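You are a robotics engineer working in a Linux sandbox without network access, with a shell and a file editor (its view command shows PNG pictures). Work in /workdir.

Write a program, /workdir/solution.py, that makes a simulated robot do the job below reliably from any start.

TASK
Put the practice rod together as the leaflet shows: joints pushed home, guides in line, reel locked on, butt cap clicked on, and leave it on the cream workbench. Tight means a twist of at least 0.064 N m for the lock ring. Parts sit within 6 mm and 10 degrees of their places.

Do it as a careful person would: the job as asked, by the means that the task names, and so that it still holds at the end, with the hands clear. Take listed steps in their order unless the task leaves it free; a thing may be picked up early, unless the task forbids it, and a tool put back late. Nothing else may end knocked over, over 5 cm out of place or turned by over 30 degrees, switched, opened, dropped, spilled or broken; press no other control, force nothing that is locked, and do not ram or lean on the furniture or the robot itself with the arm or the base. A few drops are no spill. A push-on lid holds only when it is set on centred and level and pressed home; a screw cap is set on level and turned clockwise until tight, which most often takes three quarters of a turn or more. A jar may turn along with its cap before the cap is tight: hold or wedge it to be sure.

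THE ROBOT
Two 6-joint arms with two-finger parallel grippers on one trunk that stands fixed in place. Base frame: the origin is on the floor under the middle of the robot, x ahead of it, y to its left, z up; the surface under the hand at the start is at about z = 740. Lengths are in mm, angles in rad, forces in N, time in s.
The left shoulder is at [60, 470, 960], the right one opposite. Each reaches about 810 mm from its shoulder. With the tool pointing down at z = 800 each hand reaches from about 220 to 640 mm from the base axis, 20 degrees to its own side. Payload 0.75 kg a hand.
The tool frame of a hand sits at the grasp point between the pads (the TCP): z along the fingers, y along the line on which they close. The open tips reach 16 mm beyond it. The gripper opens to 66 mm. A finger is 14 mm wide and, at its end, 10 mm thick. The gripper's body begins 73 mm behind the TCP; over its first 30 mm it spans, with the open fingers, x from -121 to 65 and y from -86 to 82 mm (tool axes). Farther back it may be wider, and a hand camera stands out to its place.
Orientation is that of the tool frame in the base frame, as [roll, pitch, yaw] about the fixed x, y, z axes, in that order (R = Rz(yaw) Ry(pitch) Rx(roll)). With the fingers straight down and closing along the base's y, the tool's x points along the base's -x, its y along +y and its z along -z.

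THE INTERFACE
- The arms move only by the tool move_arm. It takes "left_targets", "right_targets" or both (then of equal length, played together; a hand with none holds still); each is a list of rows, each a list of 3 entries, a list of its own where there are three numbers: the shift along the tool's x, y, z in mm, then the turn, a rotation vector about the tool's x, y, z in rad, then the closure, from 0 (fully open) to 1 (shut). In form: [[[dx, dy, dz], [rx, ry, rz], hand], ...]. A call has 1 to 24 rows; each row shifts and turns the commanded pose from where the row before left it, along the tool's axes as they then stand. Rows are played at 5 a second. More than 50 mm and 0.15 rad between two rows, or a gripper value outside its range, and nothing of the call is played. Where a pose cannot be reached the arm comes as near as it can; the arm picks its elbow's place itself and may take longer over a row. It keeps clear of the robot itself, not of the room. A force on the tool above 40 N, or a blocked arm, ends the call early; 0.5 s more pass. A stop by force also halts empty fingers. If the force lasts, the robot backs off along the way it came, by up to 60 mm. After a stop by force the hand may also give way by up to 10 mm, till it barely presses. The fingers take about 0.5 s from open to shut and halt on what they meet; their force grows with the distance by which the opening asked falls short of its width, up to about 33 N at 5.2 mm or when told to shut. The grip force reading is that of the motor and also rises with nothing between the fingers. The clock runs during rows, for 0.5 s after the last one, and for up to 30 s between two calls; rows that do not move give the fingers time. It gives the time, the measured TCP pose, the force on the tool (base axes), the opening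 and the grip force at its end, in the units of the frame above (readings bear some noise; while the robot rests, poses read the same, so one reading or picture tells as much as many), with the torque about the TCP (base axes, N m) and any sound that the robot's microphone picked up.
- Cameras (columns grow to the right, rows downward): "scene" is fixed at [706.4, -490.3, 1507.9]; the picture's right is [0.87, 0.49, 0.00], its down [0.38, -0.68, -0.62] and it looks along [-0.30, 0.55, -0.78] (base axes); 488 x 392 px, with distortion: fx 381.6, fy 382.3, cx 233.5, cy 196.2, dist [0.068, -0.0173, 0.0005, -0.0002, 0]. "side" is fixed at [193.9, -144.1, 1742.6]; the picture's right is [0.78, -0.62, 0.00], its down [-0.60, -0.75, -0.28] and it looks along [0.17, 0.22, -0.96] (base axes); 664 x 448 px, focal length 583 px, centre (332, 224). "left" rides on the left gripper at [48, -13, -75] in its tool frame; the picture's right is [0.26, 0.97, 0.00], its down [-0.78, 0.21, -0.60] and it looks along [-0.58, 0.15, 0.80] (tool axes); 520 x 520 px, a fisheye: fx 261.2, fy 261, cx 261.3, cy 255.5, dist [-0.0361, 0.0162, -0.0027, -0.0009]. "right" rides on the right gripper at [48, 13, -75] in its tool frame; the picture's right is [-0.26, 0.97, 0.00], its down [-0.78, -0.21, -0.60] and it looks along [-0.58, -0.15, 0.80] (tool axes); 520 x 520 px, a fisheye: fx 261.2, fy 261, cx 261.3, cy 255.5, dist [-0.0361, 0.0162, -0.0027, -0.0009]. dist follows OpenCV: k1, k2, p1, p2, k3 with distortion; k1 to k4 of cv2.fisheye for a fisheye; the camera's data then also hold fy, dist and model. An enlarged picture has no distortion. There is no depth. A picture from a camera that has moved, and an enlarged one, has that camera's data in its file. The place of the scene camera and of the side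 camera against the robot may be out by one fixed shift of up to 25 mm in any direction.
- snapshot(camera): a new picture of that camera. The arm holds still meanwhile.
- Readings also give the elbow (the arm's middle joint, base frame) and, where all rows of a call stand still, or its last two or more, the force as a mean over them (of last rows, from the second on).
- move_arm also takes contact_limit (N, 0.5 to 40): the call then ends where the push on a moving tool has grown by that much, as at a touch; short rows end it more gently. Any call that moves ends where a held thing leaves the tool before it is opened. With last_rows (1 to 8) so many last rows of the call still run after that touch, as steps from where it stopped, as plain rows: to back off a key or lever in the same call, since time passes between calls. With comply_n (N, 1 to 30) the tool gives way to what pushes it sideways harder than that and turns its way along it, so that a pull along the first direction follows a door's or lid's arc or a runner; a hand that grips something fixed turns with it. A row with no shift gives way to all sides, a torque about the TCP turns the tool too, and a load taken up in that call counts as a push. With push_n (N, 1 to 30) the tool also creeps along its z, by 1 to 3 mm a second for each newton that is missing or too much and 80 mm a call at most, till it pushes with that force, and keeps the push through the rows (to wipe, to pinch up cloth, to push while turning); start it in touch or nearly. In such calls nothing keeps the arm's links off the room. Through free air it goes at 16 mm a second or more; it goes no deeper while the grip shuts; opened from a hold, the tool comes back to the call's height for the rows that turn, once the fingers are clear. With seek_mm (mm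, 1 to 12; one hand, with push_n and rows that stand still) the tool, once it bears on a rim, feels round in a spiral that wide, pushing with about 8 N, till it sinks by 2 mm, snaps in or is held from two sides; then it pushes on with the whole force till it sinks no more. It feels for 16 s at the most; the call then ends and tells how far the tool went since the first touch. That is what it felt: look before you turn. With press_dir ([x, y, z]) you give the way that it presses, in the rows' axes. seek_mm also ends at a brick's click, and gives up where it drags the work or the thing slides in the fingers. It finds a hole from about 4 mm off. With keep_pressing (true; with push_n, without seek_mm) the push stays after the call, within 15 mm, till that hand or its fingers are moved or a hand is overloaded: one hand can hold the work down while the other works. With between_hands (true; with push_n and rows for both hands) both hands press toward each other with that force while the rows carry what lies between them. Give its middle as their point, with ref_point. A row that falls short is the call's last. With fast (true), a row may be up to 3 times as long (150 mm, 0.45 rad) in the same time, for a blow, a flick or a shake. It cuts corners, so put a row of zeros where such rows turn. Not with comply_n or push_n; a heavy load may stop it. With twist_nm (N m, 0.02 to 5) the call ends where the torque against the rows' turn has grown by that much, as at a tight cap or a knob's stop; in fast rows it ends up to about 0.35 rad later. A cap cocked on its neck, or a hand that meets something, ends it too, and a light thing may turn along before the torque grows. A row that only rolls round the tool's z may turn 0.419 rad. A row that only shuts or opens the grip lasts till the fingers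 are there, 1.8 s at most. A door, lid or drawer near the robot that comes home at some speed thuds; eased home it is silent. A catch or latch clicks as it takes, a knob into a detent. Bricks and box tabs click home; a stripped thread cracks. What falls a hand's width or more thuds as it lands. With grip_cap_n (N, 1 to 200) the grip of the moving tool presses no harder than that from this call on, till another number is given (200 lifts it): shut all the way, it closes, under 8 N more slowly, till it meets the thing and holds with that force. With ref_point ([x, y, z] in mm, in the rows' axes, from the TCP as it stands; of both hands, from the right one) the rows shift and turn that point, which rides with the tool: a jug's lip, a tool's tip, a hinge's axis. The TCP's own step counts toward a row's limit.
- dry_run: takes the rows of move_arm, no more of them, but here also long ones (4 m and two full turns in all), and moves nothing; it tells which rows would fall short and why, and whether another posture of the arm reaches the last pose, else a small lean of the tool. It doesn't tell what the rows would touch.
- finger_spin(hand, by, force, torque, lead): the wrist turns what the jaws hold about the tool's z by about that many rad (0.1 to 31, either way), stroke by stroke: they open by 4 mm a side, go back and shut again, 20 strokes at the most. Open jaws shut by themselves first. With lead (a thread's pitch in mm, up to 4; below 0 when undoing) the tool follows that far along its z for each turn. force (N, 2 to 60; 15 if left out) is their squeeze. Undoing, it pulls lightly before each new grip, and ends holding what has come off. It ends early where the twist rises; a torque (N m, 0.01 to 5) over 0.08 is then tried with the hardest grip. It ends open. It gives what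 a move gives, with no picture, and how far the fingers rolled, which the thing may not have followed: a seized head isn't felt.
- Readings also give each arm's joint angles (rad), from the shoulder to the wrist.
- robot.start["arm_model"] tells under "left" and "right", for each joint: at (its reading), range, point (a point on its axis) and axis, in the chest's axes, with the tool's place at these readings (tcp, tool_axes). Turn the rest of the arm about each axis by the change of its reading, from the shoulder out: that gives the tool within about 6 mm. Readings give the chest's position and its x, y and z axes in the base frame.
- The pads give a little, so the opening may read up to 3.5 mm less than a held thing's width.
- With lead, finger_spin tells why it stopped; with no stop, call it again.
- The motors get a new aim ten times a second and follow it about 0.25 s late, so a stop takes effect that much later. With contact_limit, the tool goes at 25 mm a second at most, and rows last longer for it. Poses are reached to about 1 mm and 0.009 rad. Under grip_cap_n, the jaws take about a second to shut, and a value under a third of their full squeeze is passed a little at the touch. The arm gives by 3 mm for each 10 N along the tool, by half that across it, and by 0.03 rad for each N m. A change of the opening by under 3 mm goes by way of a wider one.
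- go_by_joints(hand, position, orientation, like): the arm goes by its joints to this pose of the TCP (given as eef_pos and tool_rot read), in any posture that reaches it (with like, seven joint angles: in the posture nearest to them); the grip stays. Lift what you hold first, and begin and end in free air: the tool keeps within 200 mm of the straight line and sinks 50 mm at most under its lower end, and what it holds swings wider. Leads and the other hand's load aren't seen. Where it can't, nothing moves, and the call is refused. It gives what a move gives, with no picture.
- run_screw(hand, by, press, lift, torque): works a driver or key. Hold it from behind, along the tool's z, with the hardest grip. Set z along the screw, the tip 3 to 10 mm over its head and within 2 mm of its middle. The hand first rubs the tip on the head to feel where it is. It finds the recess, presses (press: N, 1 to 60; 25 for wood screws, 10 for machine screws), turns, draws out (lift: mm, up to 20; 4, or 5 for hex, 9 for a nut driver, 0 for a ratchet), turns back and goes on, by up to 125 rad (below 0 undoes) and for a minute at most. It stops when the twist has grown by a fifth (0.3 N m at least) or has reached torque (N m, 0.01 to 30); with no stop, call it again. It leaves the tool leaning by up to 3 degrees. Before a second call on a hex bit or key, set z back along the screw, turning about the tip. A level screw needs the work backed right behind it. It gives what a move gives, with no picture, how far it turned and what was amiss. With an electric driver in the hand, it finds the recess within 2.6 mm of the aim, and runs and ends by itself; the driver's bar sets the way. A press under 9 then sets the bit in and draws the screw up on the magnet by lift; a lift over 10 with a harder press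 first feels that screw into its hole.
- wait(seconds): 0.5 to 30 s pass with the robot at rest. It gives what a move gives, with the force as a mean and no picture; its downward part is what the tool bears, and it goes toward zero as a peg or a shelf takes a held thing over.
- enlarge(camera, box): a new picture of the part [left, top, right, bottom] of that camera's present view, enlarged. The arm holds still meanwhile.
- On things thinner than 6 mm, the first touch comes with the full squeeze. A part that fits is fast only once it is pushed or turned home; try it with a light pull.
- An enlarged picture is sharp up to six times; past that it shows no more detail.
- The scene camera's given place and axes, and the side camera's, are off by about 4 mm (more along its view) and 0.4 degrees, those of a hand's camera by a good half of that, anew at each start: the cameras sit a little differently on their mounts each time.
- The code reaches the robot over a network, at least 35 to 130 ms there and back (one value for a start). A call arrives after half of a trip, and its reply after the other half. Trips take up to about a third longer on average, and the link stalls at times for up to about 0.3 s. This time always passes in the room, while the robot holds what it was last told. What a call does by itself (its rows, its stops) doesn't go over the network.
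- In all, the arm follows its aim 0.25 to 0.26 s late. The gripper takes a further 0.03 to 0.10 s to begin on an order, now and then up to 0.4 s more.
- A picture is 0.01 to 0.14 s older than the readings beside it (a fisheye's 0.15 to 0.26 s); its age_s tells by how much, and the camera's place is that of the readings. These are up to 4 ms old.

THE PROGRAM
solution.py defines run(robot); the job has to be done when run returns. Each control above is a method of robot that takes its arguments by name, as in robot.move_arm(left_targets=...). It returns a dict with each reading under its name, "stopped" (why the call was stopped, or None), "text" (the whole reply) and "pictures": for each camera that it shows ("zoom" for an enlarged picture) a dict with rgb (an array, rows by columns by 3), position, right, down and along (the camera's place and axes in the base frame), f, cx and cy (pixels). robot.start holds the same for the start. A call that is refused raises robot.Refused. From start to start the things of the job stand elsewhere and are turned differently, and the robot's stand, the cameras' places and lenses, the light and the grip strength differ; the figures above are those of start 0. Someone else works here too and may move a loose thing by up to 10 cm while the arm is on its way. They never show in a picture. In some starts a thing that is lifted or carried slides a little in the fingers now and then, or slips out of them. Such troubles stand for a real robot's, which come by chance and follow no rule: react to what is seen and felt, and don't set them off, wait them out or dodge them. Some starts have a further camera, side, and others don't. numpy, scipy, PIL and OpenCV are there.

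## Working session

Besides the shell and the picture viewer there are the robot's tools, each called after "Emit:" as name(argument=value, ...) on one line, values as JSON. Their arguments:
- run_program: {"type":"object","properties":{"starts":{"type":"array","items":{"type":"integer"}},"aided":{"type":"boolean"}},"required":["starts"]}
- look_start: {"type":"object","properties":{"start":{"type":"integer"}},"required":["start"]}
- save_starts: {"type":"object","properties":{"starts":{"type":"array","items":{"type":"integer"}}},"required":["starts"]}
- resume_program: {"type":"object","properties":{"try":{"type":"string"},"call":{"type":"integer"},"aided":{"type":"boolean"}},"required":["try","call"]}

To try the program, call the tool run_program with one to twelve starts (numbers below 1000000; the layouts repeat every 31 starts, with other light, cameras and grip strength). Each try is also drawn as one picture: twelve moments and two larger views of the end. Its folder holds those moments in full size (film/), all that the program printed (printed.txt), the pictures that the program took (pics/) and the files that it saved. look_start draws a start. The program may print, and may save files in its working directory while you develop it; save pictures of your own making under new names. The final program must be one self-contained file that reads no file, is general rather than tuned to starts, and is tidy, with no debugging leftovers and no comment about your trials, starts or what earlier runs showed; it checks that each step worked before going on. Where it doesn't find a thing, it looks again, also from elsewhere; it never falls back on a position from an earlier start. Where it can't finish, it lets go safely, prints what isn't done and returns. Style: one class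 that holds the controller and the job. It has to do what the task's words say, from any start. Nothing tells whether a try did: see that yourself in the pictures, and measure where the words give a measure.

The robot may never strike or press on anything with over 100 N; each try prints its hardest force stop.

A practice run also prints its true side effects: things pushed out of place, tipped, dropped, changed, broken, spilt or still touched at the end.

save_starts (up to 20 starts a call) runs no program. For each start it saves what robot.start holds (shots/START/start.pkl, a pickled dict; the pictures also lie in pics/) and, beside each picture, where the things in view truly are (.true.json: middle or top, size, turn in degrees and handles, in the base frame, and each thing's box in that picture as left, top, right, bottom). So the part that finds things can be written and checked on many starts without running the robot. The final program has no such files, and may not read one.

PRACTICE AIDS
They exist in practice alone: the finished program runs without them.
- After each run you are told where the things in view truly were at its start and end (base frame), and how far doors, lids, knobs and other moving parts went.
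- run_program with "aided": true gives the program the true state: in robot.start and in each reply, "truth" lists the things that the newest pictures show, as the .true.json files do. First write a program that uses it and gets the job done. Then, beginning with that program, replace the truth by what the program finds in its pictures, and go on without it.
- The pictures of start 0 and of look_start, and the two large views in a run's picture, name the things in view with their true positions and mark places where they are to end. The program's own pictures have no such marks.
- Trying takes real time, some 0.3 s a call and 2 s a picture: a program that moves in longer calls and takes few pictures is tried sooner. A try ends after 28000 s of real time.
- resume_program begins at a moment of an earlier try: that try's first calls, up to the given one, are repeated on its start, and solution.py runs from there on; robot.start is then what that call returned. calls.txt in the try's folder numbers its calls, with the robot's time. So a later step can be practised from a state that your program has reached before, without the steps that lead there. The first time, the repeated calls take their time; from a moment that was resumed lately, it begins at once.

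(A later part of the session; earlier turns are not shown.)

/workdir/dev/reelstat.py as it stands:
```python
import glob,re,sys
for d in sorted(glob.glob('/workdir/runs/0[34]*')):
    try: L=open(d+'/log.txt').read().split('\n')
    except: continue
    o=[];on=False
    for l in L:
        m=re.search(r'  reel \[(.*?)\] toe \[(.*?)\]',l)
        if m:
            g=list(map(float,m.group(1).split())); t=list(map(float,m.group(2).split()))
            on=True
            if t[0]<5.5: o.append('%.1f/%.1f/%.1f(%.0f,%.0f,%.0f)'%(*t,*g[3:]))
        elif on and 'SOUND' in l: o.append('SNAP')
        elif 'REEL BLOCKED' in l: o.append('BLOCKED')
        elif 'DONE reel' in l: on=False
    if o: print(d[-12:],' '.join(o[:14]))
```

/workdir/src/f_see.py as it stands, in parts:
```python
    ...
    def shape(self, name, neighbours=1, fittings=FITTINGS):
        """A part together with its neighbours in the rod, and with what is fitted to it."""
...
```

Emit:
run_program(starts=[89,105,113,110,99,94,117,112])

```text
start 89: the program ran to its end; ended at 1571 s after 726 calls; force stops 0; side effects: none; picture: runs/047_start89/film.png
truly, at the start (base frame, mm): cream workbench top [575.0, 30.0, 740.0], turned -90.0 degrees; red-banded rod section middle [389.0, 242.0, 764.0], turned -61.0 degrees; yellow-banded rod section middle [335.0, 213.0, 764.0], turned 115.0 degrees; green-banded rod section middle [450.0, 269.0, 765.0], turned -64.0 degrees; blue-banded rod section middle [362.0, 226.0, 758.0], turned 26.0 degrees; white-banded rod section middle [430.0, 259.0, 766.0], turned 117.0 degrees; cork-gripped butt section middle [632.0, -176.0, 766.0], turned -95.0 degrees; small fly reel middle [473.0, -48.0, 758.0], turned 160.0 degrees; lock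 ring middle [590.0, 237.0, 748.0], turned -61.0 degrees; butt cap middle [367.0, -103.0, 750.0], turned 92.0 degrees; blue small fly reel spool middle [467.0, -52.0, 775.0], turned to 0.0 degrees (shut 0.0, open 360.0); section rest middle [393.0, 241.0, 754.0], turned -64.0 degrees
truly, at the end (base frame, mm): cream workbench top [575.0, 30.0, 740.0], turned -90.0 degrees; red-banded rod section middle [594.0, 518.0, 744.0], turned 178.0 degrees; yellow-banded rod section middle [580.0, 340.0, 746.0], turned 178.0 degrees; green-banded rod section middle [567.0, 164.0, 747.0], turned 178.0 degrees; blue-banded rod section middle [551.0, -11.0, 749.0], turned 179.0 degrees; white-banded rod section middle [538.0, -186.0, 752.0], turned 180.0 degrees; cork-gripped butt section middle [529.0, -401.0, 753.0], turned 180.0 degrees; small fly reel middle [479.0, -476.0, 759.0], turned -174.0 degrees; lock ring middle [521.0, -514.0, 754.0], turned -3.0 degrees; butt cap middle [520.0, -538.0, 755.0], turned 178.0 degrees
truly, parts that move: blue small fly reel spool turns from 0 (shut) to 360 (open) degrees: 0 at the start, 0 to 0 on the way, 0 at the end; blue small fly reel drag knob turns from 0 (shut) to 300 (open) degrees: 0 at the start, 0 to 0 on the way, 0 at the end; blue small fly reel drag knob turns from 0 (shut) to 300 (open) degrees: 0 at the start, 0 to 0 on the way, 0 at the end; blue small fly reel spool turns from 0 (shut) to 360 (open) degrees: 0 at the start, 0 to 0 on the way, 0 at the end; blue small fly reel drag knob turns from 0 (shut) to 300 (open) degrees: 0.1 at the start, 0.1 to 0.1 on the way, 0.1 at the end; blue small fly reel spool turns from 0 (shut) to 360 (open) degrees: -0 at the start, -0 to -0 on the way, -0 at the end; blue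 small fly reel drag knob turns from 0 (shut) to 300 (open) degrees: 0.1 at the start, 0.1 to 0.1 on the way, 0.1 at the end; blue small fly reel spool turns from 0 (shut) to 360 (open) degrees: -0 at the start, -0 to -0 on the way, -0 at the end
The rod is put together and lies on the bench.

start 105: the program ran to its end; ended at 1513 s after 696 calls; force stops 0; side effects: none; picture: runs/047_start105/film.png
truly, at the start (base frame, mm): cream workbench top [625.0, 80.0, 740.0], turned -90.0 degrees; red-banded rod section middle [485.0, 232.0, 764.0], turned -99.0 degrees; yellow-banded rod section middle [424.0, 243.0, 764.0], turned 76.0 degrees; green-banded rod section middle [549.0, 215.0, 765.0], turned -103.0 degrees; blue-banded rod section middle [454.0, 236.0, 758.0], turned -12.0 degrees; white-banded rod section middle [528.0, 220.0, 766.0], turned 79.0 degrees; cork-gripped butt section middle [630.0, -56.0, 766.0], turned -92.0 degrees; small fly reel middle [460.0, 52.0, 758.0], turned 140.0 degrees; lock ring middle [578.0, 67.0, 748.0], turned 80.0 degrees; butt cap middle [565.0, -17.0, 750.0], turned -61.0 degrees; section rest middle [487.0, 229.0, 754.0], turned -102.0 degrees; blue small fly reel spool middle [453.0, 50.0, 775.0], turned to 0.0 degrees (shut 0.0, open 360.0)
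truly, at the end (base frame, mm): cream workbench top [625.0, 80.0, 740.0], turned -90.0 degrees; red-banded rod section middle [300.0, 517.0, 744.0], turned -173.0 degrees; yellow-banded rod section middle [314.0, 340.0, 745.0], turned -172.0 degrees; green-banded rod section middle [328.0, 164.0, 747.0], turned -171.0 degrees; blue-banded rod section middle [340.0, -12.0, 749.0], turned -168.0 degrees; white-banded rod section middle [354.0, -187.0, 751.0], turned -168.0 degrees; cork-gripped butt section middle [379.0, -400.0, 753.0], turned -168.0 degrees; small fly reel middle [341.0, -482.0, 759.0], turned -166.0 degrees; lock ring middle [389.0, -514.0, 755.0], turned -173.0 degrees; butt cap middle [391.0, -537.0, 755.0], turned 5.0 degrees; blue small fly reel spool middle [336.0, -484.0, 776.0], turned to 0.9 degrees (shut 0.0, open 360.0); blue small fly reel drag knob middle [333.0, -483.0, 744.0], turned to 0.0 degrees (shut 0.0, open 300.0)
truly, parts that move: blue small fly reel spool turns from 0 (shut) to 360 (open) degrees: 0 at the start, 0 to 0 on the way, 0 at the end; blue small fly reel drag knob turns from 0 (shut) to 300 (open) degrees: 0 at the start, 0 to 0 on the way, 0 at the end; blue small fly reel spool turns from 0 (shut) to 360 (open) degrees: -0 at the start, -0 to -0 on the way, -0 at the end; blue small fly reel drag knob turns from 0 (shut) to 300 (open) degrees: 0 at the start, 0 to 0 on the way, 0 at the end; blue small fly reel spool turns from 0 (shut) to 360 (open) degrees: -0 at the start, -0 to -0 on the way, -0 at the end; blue small fly reel drag knob turns from 0 (shut) to 300 (open) degrees: 0.1 at the start, 0.1 to 0.1 on the way, 0.1 at the end; blue small fly reel spool turns from 0 (shut) to 360 (open) degrees: -0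 at the start, -0 to -0 on the way, -0 at the end; blue small fly reel drag knob turns from 0 (shut) to 300 (open) degrees: 0 at the start, 0 to 0 on the way, 0 at the end
The rod is put together and lies on the bench.

start 113: the program ran to its end; ended at 2292 s after 543 calls; force stops 0; side effects: practice butt is still touched; picture: runs/047_start113/film.png
truly, at the start (base frame, mm): cream workbench top [675.0, 30.0, 740.0], turned -90.0 degrees; red-banded rod section middle [582.0, 314.0, 764.0], turned -118.0 degrees; yellow-banded rod section middle [528.0, 344.0, 764.0], turned 58.0 degrees; green-banded rod section middle [638.0, 278.0, 765.0], turned -121.0 degrees; blue-banded rod section middle [554.0, 328.0, 758.0], turned -31.0 degrees; white-banded rod section middle [619.0, 290.0, 766.0], turned 61.0 degrees; cork-gripped butt section middle [687.0, -159.0, 766.0], turned -91.0 degrees; small fly reel middle [520.0, 66.0, 758.0], turned 168.0 degrees; lock ring middle [562.0, -10.0, 748.0], turned 2.0 degrees; butt cap middle [599.0, -255.0, 750.0], turned -63.0 degrees; section rest middle [583.0, 311.0, 754.0], turned -121.0 degrees; blue small fly reel spool middle [514.0, 62.0, 775.0], turned to 0.0 degrees (shut 0.0, open 360.0)
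truly, at the end (base frame, mm): cream workbench top [675.0, 30.0, 740.0], turned -90.0 degrees; red-banded rod section middle [457.0, 29.0, 1793.0], turned 65.0 degrees; yellow-banded rod section middle [430.0, -46.0, 1633.0], turned 65.0 degrees; green-banded rod section middle [404.0, -119.0, 1476.0], turned 65.0 degrees; blue-banded rod section middle [377.0, -192.0, 1318.0], turned 65.0 degrees; white-banded rod section middle [351.0, -265.0, 1160.0], turned 66.0 degrees; cork-gripped butt section middle [327.0, -358.0, 967.0], turned 65.0 degrees; small fly reel middle [398.0, -73.0, 758.0], turned 97.0 degrees; lock ring middle [562.0, -10.0, 748.0], turned 2.0 degrees; butt cap middle [599.0, -255.0, 750.0], turned -63.0 degrees; blue small fly reel spool middle [392.0, -69.0, 775.0], turned to 0.3 degrees (shut 0.0, open 360.0)
truly, parts that move: blue small fly reel spool turns from 0 (shut) to 360 (open) degrees: 0 at the start, 0 to 0 on the way, 0 at the end; blue small fly reel drag knob turns from 0 (shut) to 300 (open) degrees: 0 at the start, 0 to 0 on the way, 0 at the end; blue small fly reel spool turns from 0 (shut) to 360 (open) degrees: 0 at the start, 0 to 0 on the way, 0 at the end; blue small fly reel drag knob turns from 0 (shut) to 300 (open) degrees: 0 at the start, 0 to 0 on the way, 0 at the end; blue small fly reel spool turns from 0 (shut) to 360 (open) degrees: 0 at the start, 0 to 0 on the way, 0 at the end; blue small fly reel drag knob turns from 0 (shut) to 300 (open) degrees: 0 at the start, 0 to 0 on the way, 0 at the end; blue small fly reel spool turns from 0 (shut) to 360 (open) degrees: 0 at the start, 0 to 0 on the way, 0 at the end; blue small fly reel drag knob turns from 0 (shut) to 300 (open) degrees: 0 at the start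, 0 to 0 on the way, 0 at the end
Not done: the reel part is not fitted; the ring part is not fitted; the cap part is not fitted; the lock ring is not tight; the rod is not laid on the bench; the hands are not clear. Last trouble: there is no free way for the right hand.

start 110: the program ran to its end; ended at 1695 s after 836 calls; force stops 0; side effects: none; picture: runs/047_start110/film.png
truly, at the start (base frame, mm): cream workbench top [525.0, 130.0, 740.0], turned -90.0 degrees; red-banded rod section middle [384.0, 355.0, 764.0], turned -57.0 degrees; yellow-banded rod section middle [332.0, 322.0, 764.0], turned 119.0 degrees; green-banded rod section middle [442.0, 387.0, 765.0], turned -60.0 degrees; blue-banded rod section middle [358.0, 338.0, 758.0], turned 31.0 degrees; white-banded rod section middle [423.0, 376.0, 766.0], turned 122.0 degrees; cork-gripped butt section middle [550.0, -18.0, 766.0], turned -86.0 degrees; small fly reel middle [364.0, 158.0, 758.0], turned 137.0 degrees; lock ring middle [583.0, 202.0, 748.0], turned 84.0 degrees; butt cap middle [402.0, -39.0, 750.0], turned 54.0 degrees; blue small fly reel spool middle [357.0, 157.0, 775.0], turned to 0.0 degrees (shut 0.0, open 360.0); section rest middle [387.0, 355.0, 754.0], turned -59.0 degrees; grip rest middle [549.0, -7.0, 752.0], turned -86.0 degrees
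truly, at the end (base frame, mm): cream workbench top [525.0, 130.0, 740.0], turned -90.0 degrees; red-banded rod section middle [211.0, 522.0, 744.0], turned -174.0 degrees; yellow-banded rod section middle [223.0, 344.0, 745.0], turned -173.0 degrees; green-banded rod section middle [234.0, 169.0, 747.0], turned -173.0 degrees; blue-banded rod section middle [244.0, -7.0, 749.0], turned -171.0 degrees; white-banded rod section middle [256.0, -183.0, 751.0], turned -170.0 degrees; cork-gripped butt section middle [279.0, -396.0, 753.0], turned -170.0 degrees; small fly reel middle [239.0, -478.0, 759.0], turned -166.0 degrees; lock ring middle [287.0, -510.0, 755.0], turned -176.0 degrees; butt cap middle [289.0, -534.0, 755.0], turned -177.0 degrees; blue small fly reel spool middle [234.0, -480.0, 776.0], turned to 0.6 degrees (shut 0.0, open 360.0); blue small fly reel drag knob middle [232.0, -479.0, 744.0], turned to 4.0 degrees (shut 0.0, open 300.0)
truly, parts that move: blue small fly reel spool turns from 0 (shut) to 360 (open) degrees: 0 at the start, 0 to 0 on the way, 0 at the end; blue small fly reel drag knob turns from 0 (shut) to 300 (open) degrees: 0 at the start, 0 to 0 on the way, 0 at the end; blue small fly reel spool turns from 0 (shut) to 360 (open) degrees: 0 at the start, 0 to 0 on the way, 0 at the end; blue small fly reel drag knob turns from 0 (shut) to 300 (open) degrees: 0 at the start, 0 to 0 on the way, 0 at the end; blue small fly reel spool turns from 0 (shut) to 360 (open) degrees: 0 at the start, 0 to 0 on the way, 0 at the end; blue small fly reel drag knob turns from 0 (shut) to 300 (open) degrees: 0 at the start, 0 to 0 on the way, 0 at the end; blue small fly reel spool turns from 0 (shut) to 360 (open) degrees: -0 at the start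, -0 to -0 on the way, -0 at the end; blue small fly reel drag knob turns from 0 (shut) to 300 (open) degrees: 0 at the start, 0 to 0 on the way, 0 at the end
The rod is put together and lies on the bench.

start 99: the program ran to its end; ended at 3376 s after 1411 calls; force stops 0; side effects: none; picture: runs/047_start99/film.png
truly, at the start (base frame, mm): cream workbench top [575.0, 30.0, 740.0], turned -90.0 degrees; red-banded rod section middle [515.0, 300.0, 764.0], turned -59.0 degrees; yellow-banded rod section middle [462.0, 269.0, 764.0], turned 117.0 degrees; green-banded rod section middle [575.0, 329.0, 765.0], turned -62.0 degrees; blue-banded rod section middle [488.0, 283.0, 758.0], turned 28.0 degrees; white-banded rod section middle [555.0, 319.0, 766.0], turned 119.0 degrees; cork-gripped butt section middle [631.0, -177.0, 766.0], turned -81.0 degrees; small fly reel middle [499.0, 81.0, 758.0], turned 118.0 degrees; lock ring middle [345.0, -57.0, 748.0], turned -178.0 degrees; butt cap middle [485.0, -271.0, 750.0], turned -134.0 degrees; section rest middle [518.0, 300.0, 754.0], turned -62.0 degrees; blue small fly reel spool middle [492.0, 82.0, 775.0], turned to 0.0 degrees (shut 0.0, open 360.0)
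truly, at the end (base frame, mm): cream workbench top [575.0, 30.0, 740.0], turned -90.0 degrees; red-banded rod section middle [302.0, 520.0, 744.0], turned -167.0 degrees; yellow-banded rod section middle [329.0, 344.0, 745.0], turned -167.0 degrees; green-banded rod section middle [356.0, 170.0, 747.0], turned -166.0 degrees; blue-banded rod section middle [381.0, -4.0, 749.0], turned -165.0 degrees; white-banded rod section middle [408.0, -178.0, 751.0], turned -165.0 degrees; cork-gripped butt section middle [449.0, -389.0, 753.0], turned -165.0 degrees; small fly reel middle [417.0, -474.0, 759.0], turned -161.0 degrees; lock ring middle [468.0, -501.0, 755.0], turned 8.0 degrees; butt cap middle [471.0, -525.0, 755.0], turned 9.0 degrees
truly, parts that move: blue small fly reel spool turns from 0 (shut) to 360 (open) degrees: 0 at the start, 0 to 0 on the way, 0 at the end; blue small fly reel drag knob turns from 0 (shut) to 300 (open) degrees: 0 at the start, 0 to 0 on the way, 0 at the end; blue small fly reel spool turns from 0 (shut) to 360 (open) degrees: 0 at the start, 0 to 0 on the way, 0 at the end; blue small fly reel drag knob turns from 0 (shut) to 300 (open) degrees: -0 at the start, -0 to -0 on the way, -0 at the end; blue small fly reel spool turns from 0 (shut) to 360 (open) degrees: -0 at the start, -0 to -0 on the way, -0 at the end; blue small fly reel drag knob turns from 0 (shut) to 300 (open) degrees: 0 at the start, 0 to 0 on the way, 0 at the end; blue small fly reel spool turns from 0 (shut) to 360 (open) degrees: -0 at the start, -0 to -0 on the way, -0 at the end; blue small fly reel drag knob turns from 0 (shut) to 300 (open) degrees: 0 at the start, 0 to 0 on the way, 0 at the end
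The rod is put together and lies on the bench.

start 94: the program ran to its end; ended at 1279 s after 618 calls; force stops 0; side effects: none; picture: runs/047_start94/film.png
truly, at the start (base frame, mm): cream workbench top [525.0, -70.0, 740.0], turned -90.0 degrees; red-banded rod section middle [364.0, 159.0, 764.0], turned -66.0 degrees; yellow-banded rod section middle [307.0, 135.0, 764.0], turned 110.0 degrees; green-banded rod section middle [427.0, 181.0, 765.0], turned -69.0 degrees; blue-banded rod section middle [335.0, 146.0, 758.0], turned 21.0 degrees; white-banded rod section middle [406.0, 173.0, 766.0], turned 112.0 degrees; cork-gripped butt section middle [541.0, -200.0, 766.0], turned -87.0 degrees; small fly reel middle [359.0, -86.0, 758.0], turned 171.0 degrees; lock ring middle [482.0, -82.0, 748.0], turned 64.0 degrees; butt cap middle [562.0, 14.0, 750.0], turned 9.0 degrees; section rest middle [367.0, 158.0, 754.0], turned -69.0 degrees
truly, at the end (base frame, mm): cream workbench top [525.0, -70.0, 740.0], turned -90.0 degrees; red-banded rod section middle [532.0, 527.0, 744.0], turned 179.0 degrees; yellow-banded rod section middle [521.0, 349.0, 745.0], turned 179.0 degrees; green-banded rod section middle [510.0, 173.0, 747.0], turned -180.0 degrees; blue-banded rod section middle [497.0, -2.0, 749.0], turned -179.0 degrees; white-banded rod section middle [486.0, -178.0, 751.0], turned -179.0 degrees; cork-gripped butt section middle [480.0, -392.0, 753.0], turned -178.0 degrees; small fly reel middle [431.0, -469.0, 759.0], turned -173.0 degrees; lock ring middle [474.0, -506.0, 755.0], turned -3.0 degrees; butt cap middle [472.0, -530.0, 755.0], turned 175.0 degrees
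truly, parts that move: blue small fly reel spool turns from 0 (shut) to 360 (open) degrees: 0 at the start, 0 to 0 on the way, 0 at the end; blue small fly reel drag knob turns from 0 (shut) to 300 (open) degrees: 0 at the start, 0 to 0 on the way, 0 at the end; blue small fly reel spool turns from 0 (shut) to 360 (open) degrees: -0 at the start, -0 to -0 on the way, -0 at the end; blue small fly reel drag knob turns from 0 (shut) to 300 (open) degrees: -0 at the start, -0 to -0 on the way, -0 at the end; blue small fly reel spool turns from 0 (shut) to 360 (open) degrees: -0 at the start, -0 to -0 on the way, -0 at the end; blue small fly reel drag knob turns from 0 (shut) to 300 (open) degrees: 0.1 at the start, 0.1 to 0.1 on the way, 0.1 at the end; blue small fly reel spool turns from 0 (shut) to 360 (open) degrees: -0 at the start, -0 to -0 on the way, -0 at the end; blue small fly reel drag knob turns from 0 (shut) to 300 (open) degrees: 0.1 at the start, 0.1 to 0.1 on the way, 0.1 at the end
The rod is put together and lies on the bench.

start 117: the program ran to its end; ended at 1346 s after 655 calls; force stops 0; side effects: none; picture: runs/047_start117/film.png
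truly, at the start (base frame, mm): cream workbench top [525.0, 30.0, 740.0], turned -90.0 degrees; red-banded rod section middle [415.0, 245.0, 764.0], turned -85.0 degrees; yellow-banded rod section middle [354.0, 241.0, 764.0], turned 91.0 degrees; green-banded rod section middle [482.0, 246.0, 765.0], turned -88.0 degrees; blue-banded rod section middle [385.0, 242.0, 758.0], turned 2.0 degrees; white-banded rod section middle [460.0, 245.0, 766.0], turned 94.0 degrees; cork-gripped butt section middle [505.0, -197.0, 766.0], turned -114.0 degrees; small fly reel middle [464.0, 48.0, 758.0], turned 113.0 degrees; lock ring middle [398.0, -53.0, 748.0], turned -163.0 degrees; butt cap middle [364.0, -190.0, 750.0], turned -112.0 degrees; section rest middle [419.0, 243.0, 754.0], turned -88.0 degrees; blue small fly reel spool middle [457.0, 50.0, 775.0], turned to 0.0 degrees (shut 0.0, open 360.0); grip rest middle [509.0, -188.0, 752.0], turned -114.0 degrees
truly, at the end (base frame, mm): cream workbench top [525.0, 30.0, 740.0], turned -90.0 degrees; red-banded rod section middle [259.0, 522.0, 744.0], turned -172.0 degrees; yellow-banded rod section middle [271.0, 344.0, 745.0], turned -170.0 degrees; green-banded rod section middle [283.0, 169.0, 747.0], turned -169.0 degrees; blue-banded rod section middle [293.0, -7.0, 748.0], turned -166.0 degrees; white-banded rod section middle [305.0, -183.0, 751.0], turned -170.0 degrees; cork-gripped butt section middle [328.0, -396.0, 753.0], turned -171.0 degrees; small fly reel middle [289.0, -478.0, 759.0], turned -167.0 degrees; lock ring middle [337.0, -510.0, 754.0], turned 4.0 degrees; butt cap middle [339.0, -533.0, 755.0], turned 4.0 degrees; blue small fly reel spool middle [284.0, -480.0, 776.0], turned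 to 0.2 degrees (shut 0.0, open 360.0); blue small fly reel drag knob middle [282.0, -479.0, 744.0], turned to 4.3 degrees (shut 0.0, open 300.0)
truly, parts that move: blue small fly reel spool turns from 0 (shut) to 360 (open) degrees: 0 at the start, 0 to 0 on the way, 0 at the end; blue small fly reel drag knob turns from 0 (shut) to 300 (open) degrees: 0 at the start, 0 to 0 on the way, 0 at the end; blue small fly reel spool turns from 0 (shut) to 360 (open) degrees: -0 at the start, -0 to -0 on the way, -0 at the end; blue small fly reel drag knob turns from 0 (shut) to 300 (open) degrees: 0 at the start, 0 to 0 on the way, 0 at the end; blue small fly reel spool turns from 0 (shut) to 360 (open) degrees: 0 at the start, 0 to 0 on the way, 0 at the end; blue small fly reel drag knob turns from 0 (shut) to 300 (open) degrees: 0 at the start, 0 to 0 on the way, 0 at the end; blue small fly reel spool turns from 0 (shut) to 360 (open) degrees: 0 at the start, 0 to 0 on the way, 0 at the end; blue small fly reel drag knob turns from 0 (shut) to 300 (open) degrees: 0 at the start, 0 to 0 on the way, 0 at the end
The rod is put together and lies on the bench.

start 112: the program ran to its end; ended at 1339 s after 650 calls; force stops 0; side effects: none; picture: runs/047_start112/film.png
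truly, at the start (base frame, mm): cream workbench top [575.0, 80.0, 740.0], turned -90.0 degrees; red-banded rod section middle [536.0, 287.0, 764.0], turned -86.0 degrees; yellow-banded rod section middle [475.0, 284.0, 764.0], turned 90.0 degrees; green-banded rod section middle [603.0, 286.0, 765.0], turned -89.0 degrees; blue-banded rod section middle [505.0, 284.0, 758.0], turned 1.0 degrees; white-banded rod section middle [581.0, 286.0, 766.0], turned 92.0 degrees; cork-gripped butt section middle [592.0, -60.0, 766.0], turned -98.0 degrees; small fly reel middle [489.0, 33.0, 758.0], turned 128.0 degrees; lock ring middle [446.0, -139.0, 748.0], turned 163.0 degrees; butt cap middle [501.0, -290.0, 750.0], turned 175.0 degrees; blue small fly reel spool middle [482.0, 33.0, 775.0], turned to 0.0 degrees (shut 0.0, open 360.0); section rest middle [539.0, 285.0, 754.0], turned -89.0 degrees; grip rest middle [594.0, -50.0, 752.0], turned -98.0 degrees
truly, at the end (base frame, mm): cream workbench top [575.0, 80.0, 740.0], turned -90.0 degrees; red-banded rod section middle [306.0, 516.0, 744.0], turned -169.0 degrees; yellow-banded rod section middle [330.0, 340.0, 745.0], turned -169.0 degrees; green-banded rod section middle [355.0, 166.0, 747.0], turned -167.0 degrees; blue-banded rod section middle [378.0, -9.0, 749.0], turned -166.0 degrees; white-banded rod section middle [402.0, -183.0, 751.0], turned -165.0 degrees; cork-gripped butt section middle [440.0, -394.0, 753.0], turned -165.0 degrees; small fly reel middle [407.0, -479.0, 759.0], turned -163.0 degrees; lock ring middle [457.0, -507.0, 755.0], turned -167.0 degrees; butt cap middle [460.0, -531.0, 755.0], turned 7.0 degrees
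truly, parts that move: blue small fly reel spool turns from 0 (shut) to 360 (open) degrees: 0 at the start, 0 to 0 on the way, 0 at the end; blue small fly reel drag knob turns from 0 (shut) to 300 (open) degrees: 0 at the start, 0 to 0 on the way, 0 at the end; blue small fly reel spool turns from 0 (shut) to 360 (open) degrees: 0 at the start, 0 to 0 on the way, 0 at the end; blue small fly reel drag knob turns from 0 (shut) to 300 (open) degrees: 0 at the start, 0 to 0 on the way, 0 at the end; blue small fly reel spool turns from 0 (shut) to 360 (open) degrees: -0 at the start, -0 to -0 on the way, -0 at the end; blue small fly reel drag knob turns from 0 (shut) to 300 (open) degrees: 0 at the start, 0 to 0 on the way, 0 at the end; blue small fly reel spool turns from 0 (shut) to 360 (open) degrees: -0 at the start, -0 to -0 on the way, -0 at the end; blue small fly reel drag knob turns from 0 (shut) to 300 (open) degrees: 0 at the start, 0 to 0 on the way, 0 at the end
The rod is put together and lies on the bench.
```

```bash
cd /workdir; for r in runs/047_start*; do echo == $r $(grep DONE $r/log.txt | awk '{printf "%s:%d ",$3,$1}'); grep -E "SETBACK|MISSED|BLOCKED|TROUBLE|pop|thud|crack" $r/log.txt | cut -c1-150 | sed 's/ < step < attempt//' | head -22; done
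```

```text
== runs/047_start105 yellow:138 yellow:334 green:462 blue:555 white:644 butt:904 reel:1100 ring:1310 cap:1377
 423.4  MISSED
 828.1  SETBACK 1 the butt part has rolled in the right hand sight_joint < join
 910.6  SETBACK 1 there is no free way for the left hand travel < hand_over
== runs/047_start110 yellow:130 yellow:374 green:457 blue:548 white:627 butt:1155 reel:1302 ring:1533 cap:1594
 804.4  SETBACK 1 the butt part has rolled in the right hand sight_joint < join
 854.4  MISSED
 893.2  MISSED
 911.2  MISSED
 948.1  MISSED
 953.6  SETBACK 2 the butt spigot does not find its ferrule join
 985.3  MISSED
1020.9  MISSED
1046.9  MISSED
1071.2  MISSED
1075.8  SETBACK 3 the butt spigot does not find its ferrule join
== runs/047_start112 yellow:125 yellow:261 green:353 blue:445 white:536 butt:758 reel:944 ring:1156 cap:1223
 689.1  SETBACK 1 the right hand cannot reach [ 410.   50. 1070.] reach < line_up < join
 897.5  REEL BLOCKED
1001.6  END MISSED
== runs/047_start113 yellow:125 yellow:303 green:403 blue:515 white:620 butt:885
 142.4  SETBACK 1 the reel part is not where it was see < pick
 587.4  MISSED
 815.2  SETBACK 1 the dot of the butt part is turned away from both cameras join
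 903.9  SETBACK 1 the butt part has slipped in the right hand check_hold < hand_over
 987.1  SETBACK 2 there is no free way for the right hand travel < put_down < regroup < attempt
1081.5  SETBACK 3 there is no free way for the right hand travel < put_down < regroup < attempt
1156.9  SETBACK 4 there is no free way for the right hand travel < put_down < regroup < attempt
1247.7  SETBACK 5 there is no free way for the right hand travel < put_down < regroup < attempt
1335.2  SETBACK 6 there is no free way for the right hand travel < put_down < regroup < attempt
1422.5  SETBACK 7 there is no free way for the right hand travel < put_down < regroup < attempt
1508.3  SETBACK 8 there is no free way for the right hand travel < put_down < regroup < attempt
1578.5  SETBACK 9 there is no free way for the right hand travel < put_down < regroup < attempt
1654.1  SETBACK 10 there is no free way for the right hand travel < put_down < regroup < attempt
1737.2  SETBACK 11 there is no free way for the right hand travel < put_down < regroup < attempt
1826.0  SETBACK 12 there is no free way for the right hand travel < put_down < regroup < attempt
1894.9  SETBACK 13 there is no free way for the right hand travel < put_down < regroup < attempt
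1973.3  SETBACK 14 there is no free way for the right hand travel < put_down < regroup < attempt
2047.5  SETBACK 15 there is no free way for the right hand travel < put_down < regroup < attempt
2108.5  SETBACK 16 there is no free way for the right hand travel < put_down < regroup < attempt
2169.2  SETBACK 17 there is no free way for the right hand travel < put_down < regroup < attempt
2229.9  SETBACK 18 there is no free way for the right hand travel < put_down < regroup < attempt
2291.7  SETBACK 19 there is no free way for the right hand travel < put_down < regroup < attempt
== runs/047_start117 yellow:124 yellow:235 green:321 blue:418 white:512 butt:648 reel:918 ring:1135 cap:1221
 689.0  SETBACK 1 the reel part is not where it was see < pick
1190.5  END MISSED
== runs/047_start89 yellow:128 yellow:291 green:391 blue:492 white:595 butt:897 reel:1147 ring:1389 cap:1454
 337.7  TROUBLE left green w 4.80 f 0.10
 558.1  MISSED
 726.6  SETBACK 1 the dot of the butt part is turned away from both cameras join
 760.6  SETBACK 2 the dot of the butt part is turned away from both cameras join
 790.3  SETBACK 3 the butt part has rolled in the right hand sight_joint < join
 848.6  MISSED
 989.0  SETBACK 1 the reel part has slipped in the right hand check_hold < approach < fit_reel
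1007.8  SETBACK 2 the reel part has slipped in the right hand check_hold < approach < fit_reel
1041.8  SETBACK 3 the reel part has slipped in the right hand check_hold < approach < fit_reel
== runs/047_start94 yellow:128 yellow:301 green:392 blue:483 white:566 butt:710 reel:865 ring:1086 cap:1163
== runs/047_start99 yellow:138 yellow:312 green:436 blue:518 white:602 butt:763 reel:3025 ring:3217 cap:3277
 381.3  MISSED
 400.8  MISSED
 763.5  SOUND thud ['heard: thud']
 770.5  SETBACK 1 the butt part has slipped in the right hand check_hold < hand_over
1060.6  REEL BLOCKED
1136.5  REEL BLOCKED
1230.5  REEL BLOCKED
1309.4  REEL BLOCKED
1460.5  REEL BLOCKED
1524.2  REEL BLOCKED
1534.1  SETBACK 2 the reel does not click under the hood fit_reel
1679.9  REEL BLOCKED
1773.9  REEL BLOCKED
1870.0  REEL BLOCKED
1964.9  REEL BLOCKED
2051.5  REEL BLOCKED
2130.7  REEL BLOCKED
2134.1  SETBACK 3 the reel does not click under the hood fit_reel
2268.0  REEL BLOCKED
2366.6  REEL BLOCKED
2458.1  REEL BLOCKED
2594.9  REEL BLOCKED
```

```bash
cd /workdir; awk '$1>865 && $1<1090' runs/047_start113/log.txt | grep -v -E "band|  dot" | cut -c1-200; ls runs/047_start113/noway* | head -3
```

```text
 867.0  relate [0.96 1.   0.97 0.87] [81, 54, 63, 100] [0.72 0.95 0.94]
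 867.0     joint [-13.46  -0.33   0.18] [0.23 0.08 0.07]
 872.5  SOUND snap ['heard: snap']
 872.5  pushed left p [ 476.29   -1.71 1195.13] lag [ -5.     9.28   3.82   0.18  -5.5  -12.22] F [6.3, -1.2, 6.4] w 7.20 33.20  
 872.5  pushed right p [ 463.3   -26.67 1101.32] lag [  2.89 -30.2  -17.1   -6.13  -1.63  -8.97] F [-2.6, -4.2, -8.7] w 18.00 32.90  
 873.6  relate [0.97 1.   1.   0.89] [84, 18, 22, 92] [0.67 0.88 0.88 0.87 0.87 0.86 0.76]
 873.6     joint [-24.79  -0.22  -0.07] [ 0.99 -0.26  0.05]
 885.2  DONE butt 447
 885.2  OVER left butt 135.00 315.00
 885.2  stage 4.15 [-0.6   0.44  0.62  0.17  0.43 -0.11 -0.04] [-0.48  0.65  1.35  1.78 -1.54 -1.07] [ 0.72  0.6   1.58 -1.06 -1.26 -2.35]
 885.2  travel left 2 [ 33. 103.  76.  94.]
 890.1     residual left [ 1.02 -0.36 -4.7   0.4   0.22 -0.02]
 890.1  travel right 3 [76. 93. 60. 52.]
 903.9     residual right [ 0.29 -0.38  1.22  0.02  0.09 -0.34]
 903.9 [171] hold right butt 0.43 0.39 282 at [65.17 11.61  2.19] off [-3.92  1.26 11.08] dir [-0.94  0.   -0.33] g 94.59 w 18.00
 903.9  SETBACK 1 the butt part has slipped in the right hand check_hold < hand_over < step < attempt
 903.9 [172] hold right butt 0.45 0.41 304 at [77.38 33.9   8.08] off [-16.02   0.11  30.95] dir [-0.89  0.01 -0.46] g 103.47 w 18.00
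 903.9  travel right 2 [ 61.  52. 403.  15.]
 921.1     residual right [ 1.42 -1.43 -2.3  -0.56  0.66 -1.03]
 921.1 [173] hold right butt 0.51 0.40 301 at [68.42 18.61  1.31] off [-7.25 -0.1  17.19] dir [-0.92 -0.01 -0.39] g 94.01 w 18.00
 921.1  free place (-54, array([ 497., -266.,  753.]), array([ 0.14, -0.99])) 120
 921.1  travel left 2 [404.  94. 716.  43.]
 959.4     residual left [ 3.18  1.02 -1.22  0.43  1.52 -0.05]
 959.4  making way (park) for right
 959.4  travel left 2 [716.  43. 716.  43.]
 987.1     residual left [ 3.94  3.6  -0.8   0.63  1.59 -0.16]
 987.1  NO WAY [711.8   15.39 269.5   26.61]
 987.1  SETBACK 2 there is no free way for the right hand travel < put_down < regroup < attempt
 987.1 [174] hold right butt 0.49 0.40 325 at [70.65 23.47  2.14] off [-9.1  -3.66 21.43] dir [-0.91 -0.08 -0.4 ] g 102.11 w 17.60
 987.1  travel right 2 [712.  15. 712.  15.]
1020.0     residual right [ 3.13 -1.12 -5.11 -0.61  1.18 -0.73]
1020.0 [175] hold right butt 0.48 0.38 325 at [70.62 23.41  2.03] off [-9.06 -3.63 21.37] dir [-0.91 -0.08 -0.4 ] g 101.82 w 17.60
1020.0  free place (-53, array([ 495., -265.,  753.]), array([ 0.14, -0.99])) 120
1020.0  travel left 2 [715.  43. 715.  43.]
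1052.2     residual left [ 3.6   5.03 -2.88  0.52  1.62  0.03]
1052.2  making way (park) for right
1052.2  travel left 2 [715.  43. 715.  43.]
1081.5     residual left [ 3.18  3.46 -5.1   0.19  1.71  0.03]
1081.5  NO WAY [711.22  15.39 273.63  25.13]
1081.5  SETBACK 3 there is no free way for the right hand travel < put_down < regroup < attempt
1081.5 [176] hold right butt 0.49 0.39 322 at [70.63 23.98  1.88] off [-9.36 -3.73 21.84] dir [-0.91 -0.08 -0.4 ] g 101.40 w 17.60
1081.5  travel right 2 [711.  15. 711.  15.]
runs/047_start113/noway_458.pkl
runs/047_start113/noway_463.pkl
runs/047_start113/noway_468.pkl
```

```bash
cd /workdir; awk '$1>735 && $1<1140' runs/047_start99/log.txt | grep -v -E "band|  dot|residual|travel|relate" | cut -c1-180; python3 dev/reelstat.py | tail -8 | cut -c1-400
```

```text
 736.0     joint [ 6.59 -0.18 -0.62] [ 0.36  0.95 -0.63]
 744.6     joint [-5.58 -0.42  0.14] [-0.03 -0.37 -1.27]
 749.8     joint [-12.4   -0.22   0.17] [-0.55 -0.33 -0.76]
 755.1  SOUND snap ['heard: snap']
 755.1  pushed left p [ 415.13   -1.7  1171.66] lag [ -1.2   14.59  -5.22 -25.34 -12.03   3.66] F [-2.4, 9.0, 4.5] w 7.50 22.60  
 755.1  pushed right p [ 413.94  -50.34 1094.23] lag [ 13.57   5.89 -18.1    6.37  -1.09   2.44] F [-10.9, -12.1, -10.4] w 16.90 21.90  
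 756.1     joint [-24.71   0.09  -0.21] [-0.26 -0.51 -0.39]
 763.5  SOUND thud ['heard: thud']
 763.5  DONE butt 405
 763.5  OVER left butt 135.00 315.00
 763.5  stage 2.64 [ 0.01 -0.17  1.04  0.4   0.2  -0.07 -0.14] [-0.53  0.84  0.86  1.85 -1.58 -1.34] [0.6  0.41 1.5  1.57 1.08 1.18]
 770.5 [164] hold right butt 0.36 0.31 346 at [69.82 36.69 -1.77] off [-17.43  -6.38  31.7 ] dir [-0.87 -0.02 -0.48] g 96.63 w 16.30
 770.5  SETBACK 1 the butt part has slipped in the right hand check_hold < hand_over < step < attempt
 770.5 [165] hold right butt 0.42 0.54 215 at [ 30.34  51.78 -12.2 ] off [21.69 -3.96 48.42] dir [-0.91 -0.14  0.4 ] g 84.54 w 16.30
 783.6 [166] hold right butt 0.37 0.37 259 at [57.76 13.34  2.77] off [-3.68  0.72 13.1 ] dir [-0.96  0.04 -0.27] g 99.35 w 16.30
 783.6  free place (-91, array([ 288., -270.,  753.]), array([-0., -1.])) 120
 830.9 [167] hold right butt 1.03 0.76 230 at [60.12  2.39 -0.29] off [-0.14 -0.23  2.4 ] dir [-1.   -0.   -0.06] g 88.46 w 16.30
 835.2 [168] hold right butt 1.03 0.78 250 at [60.23  3.09 -0.39] off [-0.37 -0.23  3.08] dir [-0.99 -0.   -0.12] g 87.16 w 16.30
 839.4     lower 19.47 -1.00
 840.6     lower 16.34 -1.10
 841.8     lower 13.07 -1.00
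 843.0     lower 10.03 -1.60
 844.2     lower 7.94 -1.20
 845.4     lower 7.49 13.30
 846.6  down right p [ 290.44 -330.01  760.03] lag [ -2.49 -11.45   5.93 -36.47  -5.07  28.92] F [4.9, 1.7, -8.4] w 16.20 21.80  
 846.6 [169] hold right butt 1.03 0.80 252 at [60.19  3.33 -0.5 ] off [-0.46 -0.29  3.32] dir [-0.99 -0.   -0.14] g 86.39 w 16.20
 851.8 [170] see right butt 1.08 0.87 287 [-1.02 -0.52 -1.15  0.24  0.73  0.01]
 851.8  PICK right butt [ 288.32 -266.52  750.38] cost 0.00 z [-0.    0.33 -0.94]
 855.3 [171] see right butt 1.06 0.83 320 [ 0.44  0.94  0.04 -0.01  2.89 -0.15]
 858.5 [172] see right butt 1.04 0.89 338 [ 0.06  0.32 -0.1  -0.06  0.89  0.14]
 858.5     off [ -0.42  -4.24 -24.6 ]
 861.7     lower 2.36 -0.40
 862.9     lower 1.23 19.50
 864.1     before closing [64.52  7.25  0.01] g 93.43
 868.5 [173] hold right butt 0.99 0.79 297 at [65.02  7.9  -0.05] off [-3.38 -0.25  7.13] dir [-0.9  -0.   -0.43] g 91.30 w 16.80
 868.5  OVER left butt 135.00 315.00
 868.5  stage 8.54 [ 0.48  0.1   0.65  0.1   0.79 -0.09 -0.21] [-0.47  0.89  0.95 -1.43  1.59  1.95] [0.61 0.7  1.43 2.06 1.36 0.9 ]
 880.9 [174] hold right butt 0.83 0.48 304 at [66.74 10.08  1.5 ] off [-6.58 -0.24  7.78] dir [-0.76 -0.   -0.65] g 99.71 w 16.70
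 894.4 [175] see left butt 0.99 0.60 335 [ 4.17  3.8  -1.1   0.44 -0.05  1.84]
 896.8 [176] see left butt 0.98 0.57 330 [-0.56  0.27 -0.06 -0.26  0.52  0.96]
 899.6     before closing [137.41  -0.8    0.76] g -48.06
 905.4 [177] hold left butt 0.91 0.40 318 at [138.36  -0.37  -0.2 ] off [-0.11  0.1   0.39] dir [ 0.96 -0.01  0.27] g -46.83 w 23.70
 905.4  PICK right reel [ 478.66 -100.55  763.73] cost 0.00 z [ 0.  0. -1.]
 917.0 [178] see right reel 0.95 0.54 364 [-0.66 -1.61 -1.47  0.95  1.51  0.  ]
 919.7 [179] see right reel 0.89 0.57 377 [-0.34  0.44 -0.96  0.39  0.03  0.21]
 919.7     off [ -1.98  -0.57 -35.69]
 923.8 [180] see right reel 0.88 0.58 375 [-0.32  0.47  0.21  0.05 -0.29 -0.11]
 923.8     off [  0.08   0.23 -32.91]
 928.5     lower 2.68 5.30
 929.7     lower -2.31 4.30
 929.7     before closing [ 1.4   1.73 42.6 ] g 90.75
 934.1 [181] hold right reel 0.95 0.56 388 at [-0.03  2.24 43.29] off [ 0.61  0.02 -1.75] dir [-0.  1. -0.] g 90.51 w 61.10
 934.1  stage 2.39 [ 0.53  1.21  0.11 -0.37  0.29 -0.19  0.24] [-0.41  0.57  1.34 -1.4   1.48  1.86] [ 0.73  0.77  1.45 -1.37 -1.28 -0.59]
 939.9 [182] hold left butt 0.90 0.32 319 at [138.39  -0.26  -0.18] off [-0.08  0.06  0.3 ] dir [ 0.96 -0.    0.27] g -45.00 w 23.70
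 952.9 [183] hold right reel 0.73 0.17 383 at [ 0.01  2.5  43.29] off [ 0.6  -0.01 -1.5 ] dir [-0.01  1.   -0.  ] g 90.61 w 61.10
 958.1     reel [20.11 -4.29 10.13 -0.26  0.13  1.88] toe [20.13 -5.31 10.2 ]
 970.4     reel [15.84  0.56  0.1  -0.46  0.07 -0.7 ] toe [15.84  0.94  0.14]
 980.4     reel [14.95  1.73  0.89 -0.23 -0.54 -0.52] toe [14.96  2.01  0.6 ]
 991.9     reel [12.99  2.32  1.02  0.28 -0.43 -0.38] toe [13.    2.53  0.79]
1004.7     reel [10.48  1.43  1.14  0.44 -0.24 -0.34] toe [10.48  1.62  1.02]
1015.9     reel [ 4.25  1.71  0.42  0.34 -0.26 -0.15] toe [4.25 1.79 0.28]
1025.2     reel [ 4.23  1.26  0.67  0.39 -0.62 -0.19] toe [4.24 1.37 0.34]
1035.7     reel [ 4.23  0.61  0.85  0.32 -0.98 -0.16] toe [4.23 0.7  0.31]
1044.4     reel [ 4.07  0.31  1.04  0.55 -1.16 -0.14] toe [4.08 0.39 0.41]
1053.4     reel [ 3.95  0.01  1.22  0.11 -1.89  0.16] toe [ 3.96 -0.08  0.19]
1060.6     reel [ 3.83 -0.29  1.53 -0.16 -2.48  0.02] toe [ 3.86 -0.3   0.18]
1060.6  REEL BLOCKED
1071.6     reel [ 9.48  1.4   2.7  -0.16 -0.91 -1.22] toe [9.49 2.06 2.21]
1082.9     reel [14.73  3.61 -0.02  0.22  0.42  2.15] toe [14.75  2.43  0.21]
1093.5     reel [10.25  2.57  0.65 -0.   -0.69 -0.52] toe [10.26  2.86  0.27]
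1103.6     reel [ 4.05  3.18  0.77  0.2  -0.79 -0.31] toe [4.06 3.35 0.34]
1110.8     reel [ 3.9   2.65  1.01  0.41 -1.46  0.07] toe [3.91 2.61 0.21]
1118.3     reel [ 4.21  2.48  1.39  0.86 -2.02  0.42] toe [4.23 2.26 0.29]
1126.4     reel [ 4.01  1.53  1.48  0.53 -2.31  0.61] toe [4.04 1.2  0.23]
1136.5     reel [ 3.84  0.58  1.7   0.23 -2.89  0.69] toe [3.88 0.21 0.13]
1136.5  REEL BLOCKED
/046_start78 3.7/1.6/-0.2(-0,-0,-0) 0.9/0.9/-0.0(-1,0,-0) SNAP
047_start105 3.7/1.8/-0.3(0,-1,1) 0.9/1.4/-0.3(0,-1,1) SNAP
047_start110 4.9/3.0/0.2(0,0,-1) 3.4/1.2/-0.0(0,-0,-0) SNAP
047_start112 4.1/0.1/0.1(-0,-0,0) 4.2/-0.3/0.1(-0,-1,0) 4.0/-0.8/-0.1(-1,-2,0) BLOCKED 1.6/0.8/0.1(-0,-0,1) SNAP
047_start117 3.1/1.4/-0.2(-0,-0,1) 3.7/1.5/-0.0(-0,-1,0) SNAP
/047_start89 2.0/1.9/0.2(-0,-1,0) 1.4/2.3/0.0(0,-1,0) SNAP
/047_start94 2.4/2.1/-0.1(2,-0,-0) 1.4/0.9/0.1(0,-1,-0) SNAP
/047_start99 4.2/1.8/0.3(0,-0,-0) 4.2/1.4/0.3(0,-1,-0) 4.2/0.7/0.3(0,-1,-0) 4.1/0.4/0.4(1,-1,-0) 4.0/-0.1/0.2(0,-2,0) 3.9/-0.3/0.2(-0,-2,0) BLOCKED 4.1/3.4/0.3(0,-1,-0) 3.9/2.6/0.2(0,-1,0) 4.2/2.3/0.3(1,-2,0) 4.0/1.2/0.2(1,-2,1) 3.9/0.2/0.1(0,-3,1) BLOCKED 3.9/1.6/0.3(0,-1,1)
```

```bash
cd /workdir/dev; python3 d.py 047_start113 4 0.6 170 171 172 173 >/dev/null; cp ../v/s1.png ../v/s2.png; python3 d.py 047_start99 4 0.6 163 164 166 167 > /dev/null; python3 -c "
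import cv2,numpy as np
a=cv2.imread('/workdir/v/s2.png');b=cv2.imread('/workdir/v/s1.png');w=min(a.shape[1],b.shape[1]);cv2.imwrite('/workdir/v/s1.png',np.vstack([a[:,:w],b[:,:w]]))"; cat d.py
```

```text
import sys,glob,cv2,numpy as np
from common import sheet
runs=sorted(glob.glob('/workdir/runs/*')); r=runs[int(sys.argv[1])] if sys.argv[1][0]=='-' else glob.glob('/workdir/runs/'+sys.argv[1]+'*')[0]
cols=int(sys.argv[2]); sc=float(sys.argv[3]); idx=[]; ims=[]
for a in sys.argv[4:]:
    if '-' in a: x,y=a.split('-'); idx+=range(int(x),int(y)+1)
    else: idx.append(int(a))
for i in idx:
    im=cv2.imread(f"{r}/d{i:03d}.jpg") if glob.glob(f"{r}/d{i:03d}.jpg") else None
    if im is None: continue
    im=cv2.resize(im[...,::-1],None,fx=sc,fy=sc,interpolation=cv2.INTER_AREA if sc<1 else cv2.INTER_CUBIC); cv2.putText(im,str(i),(5,20),0,.7,(0,255,255),2); ims.append(im)
sheet(ims,cols,'/workdir/v/s1.png')
```

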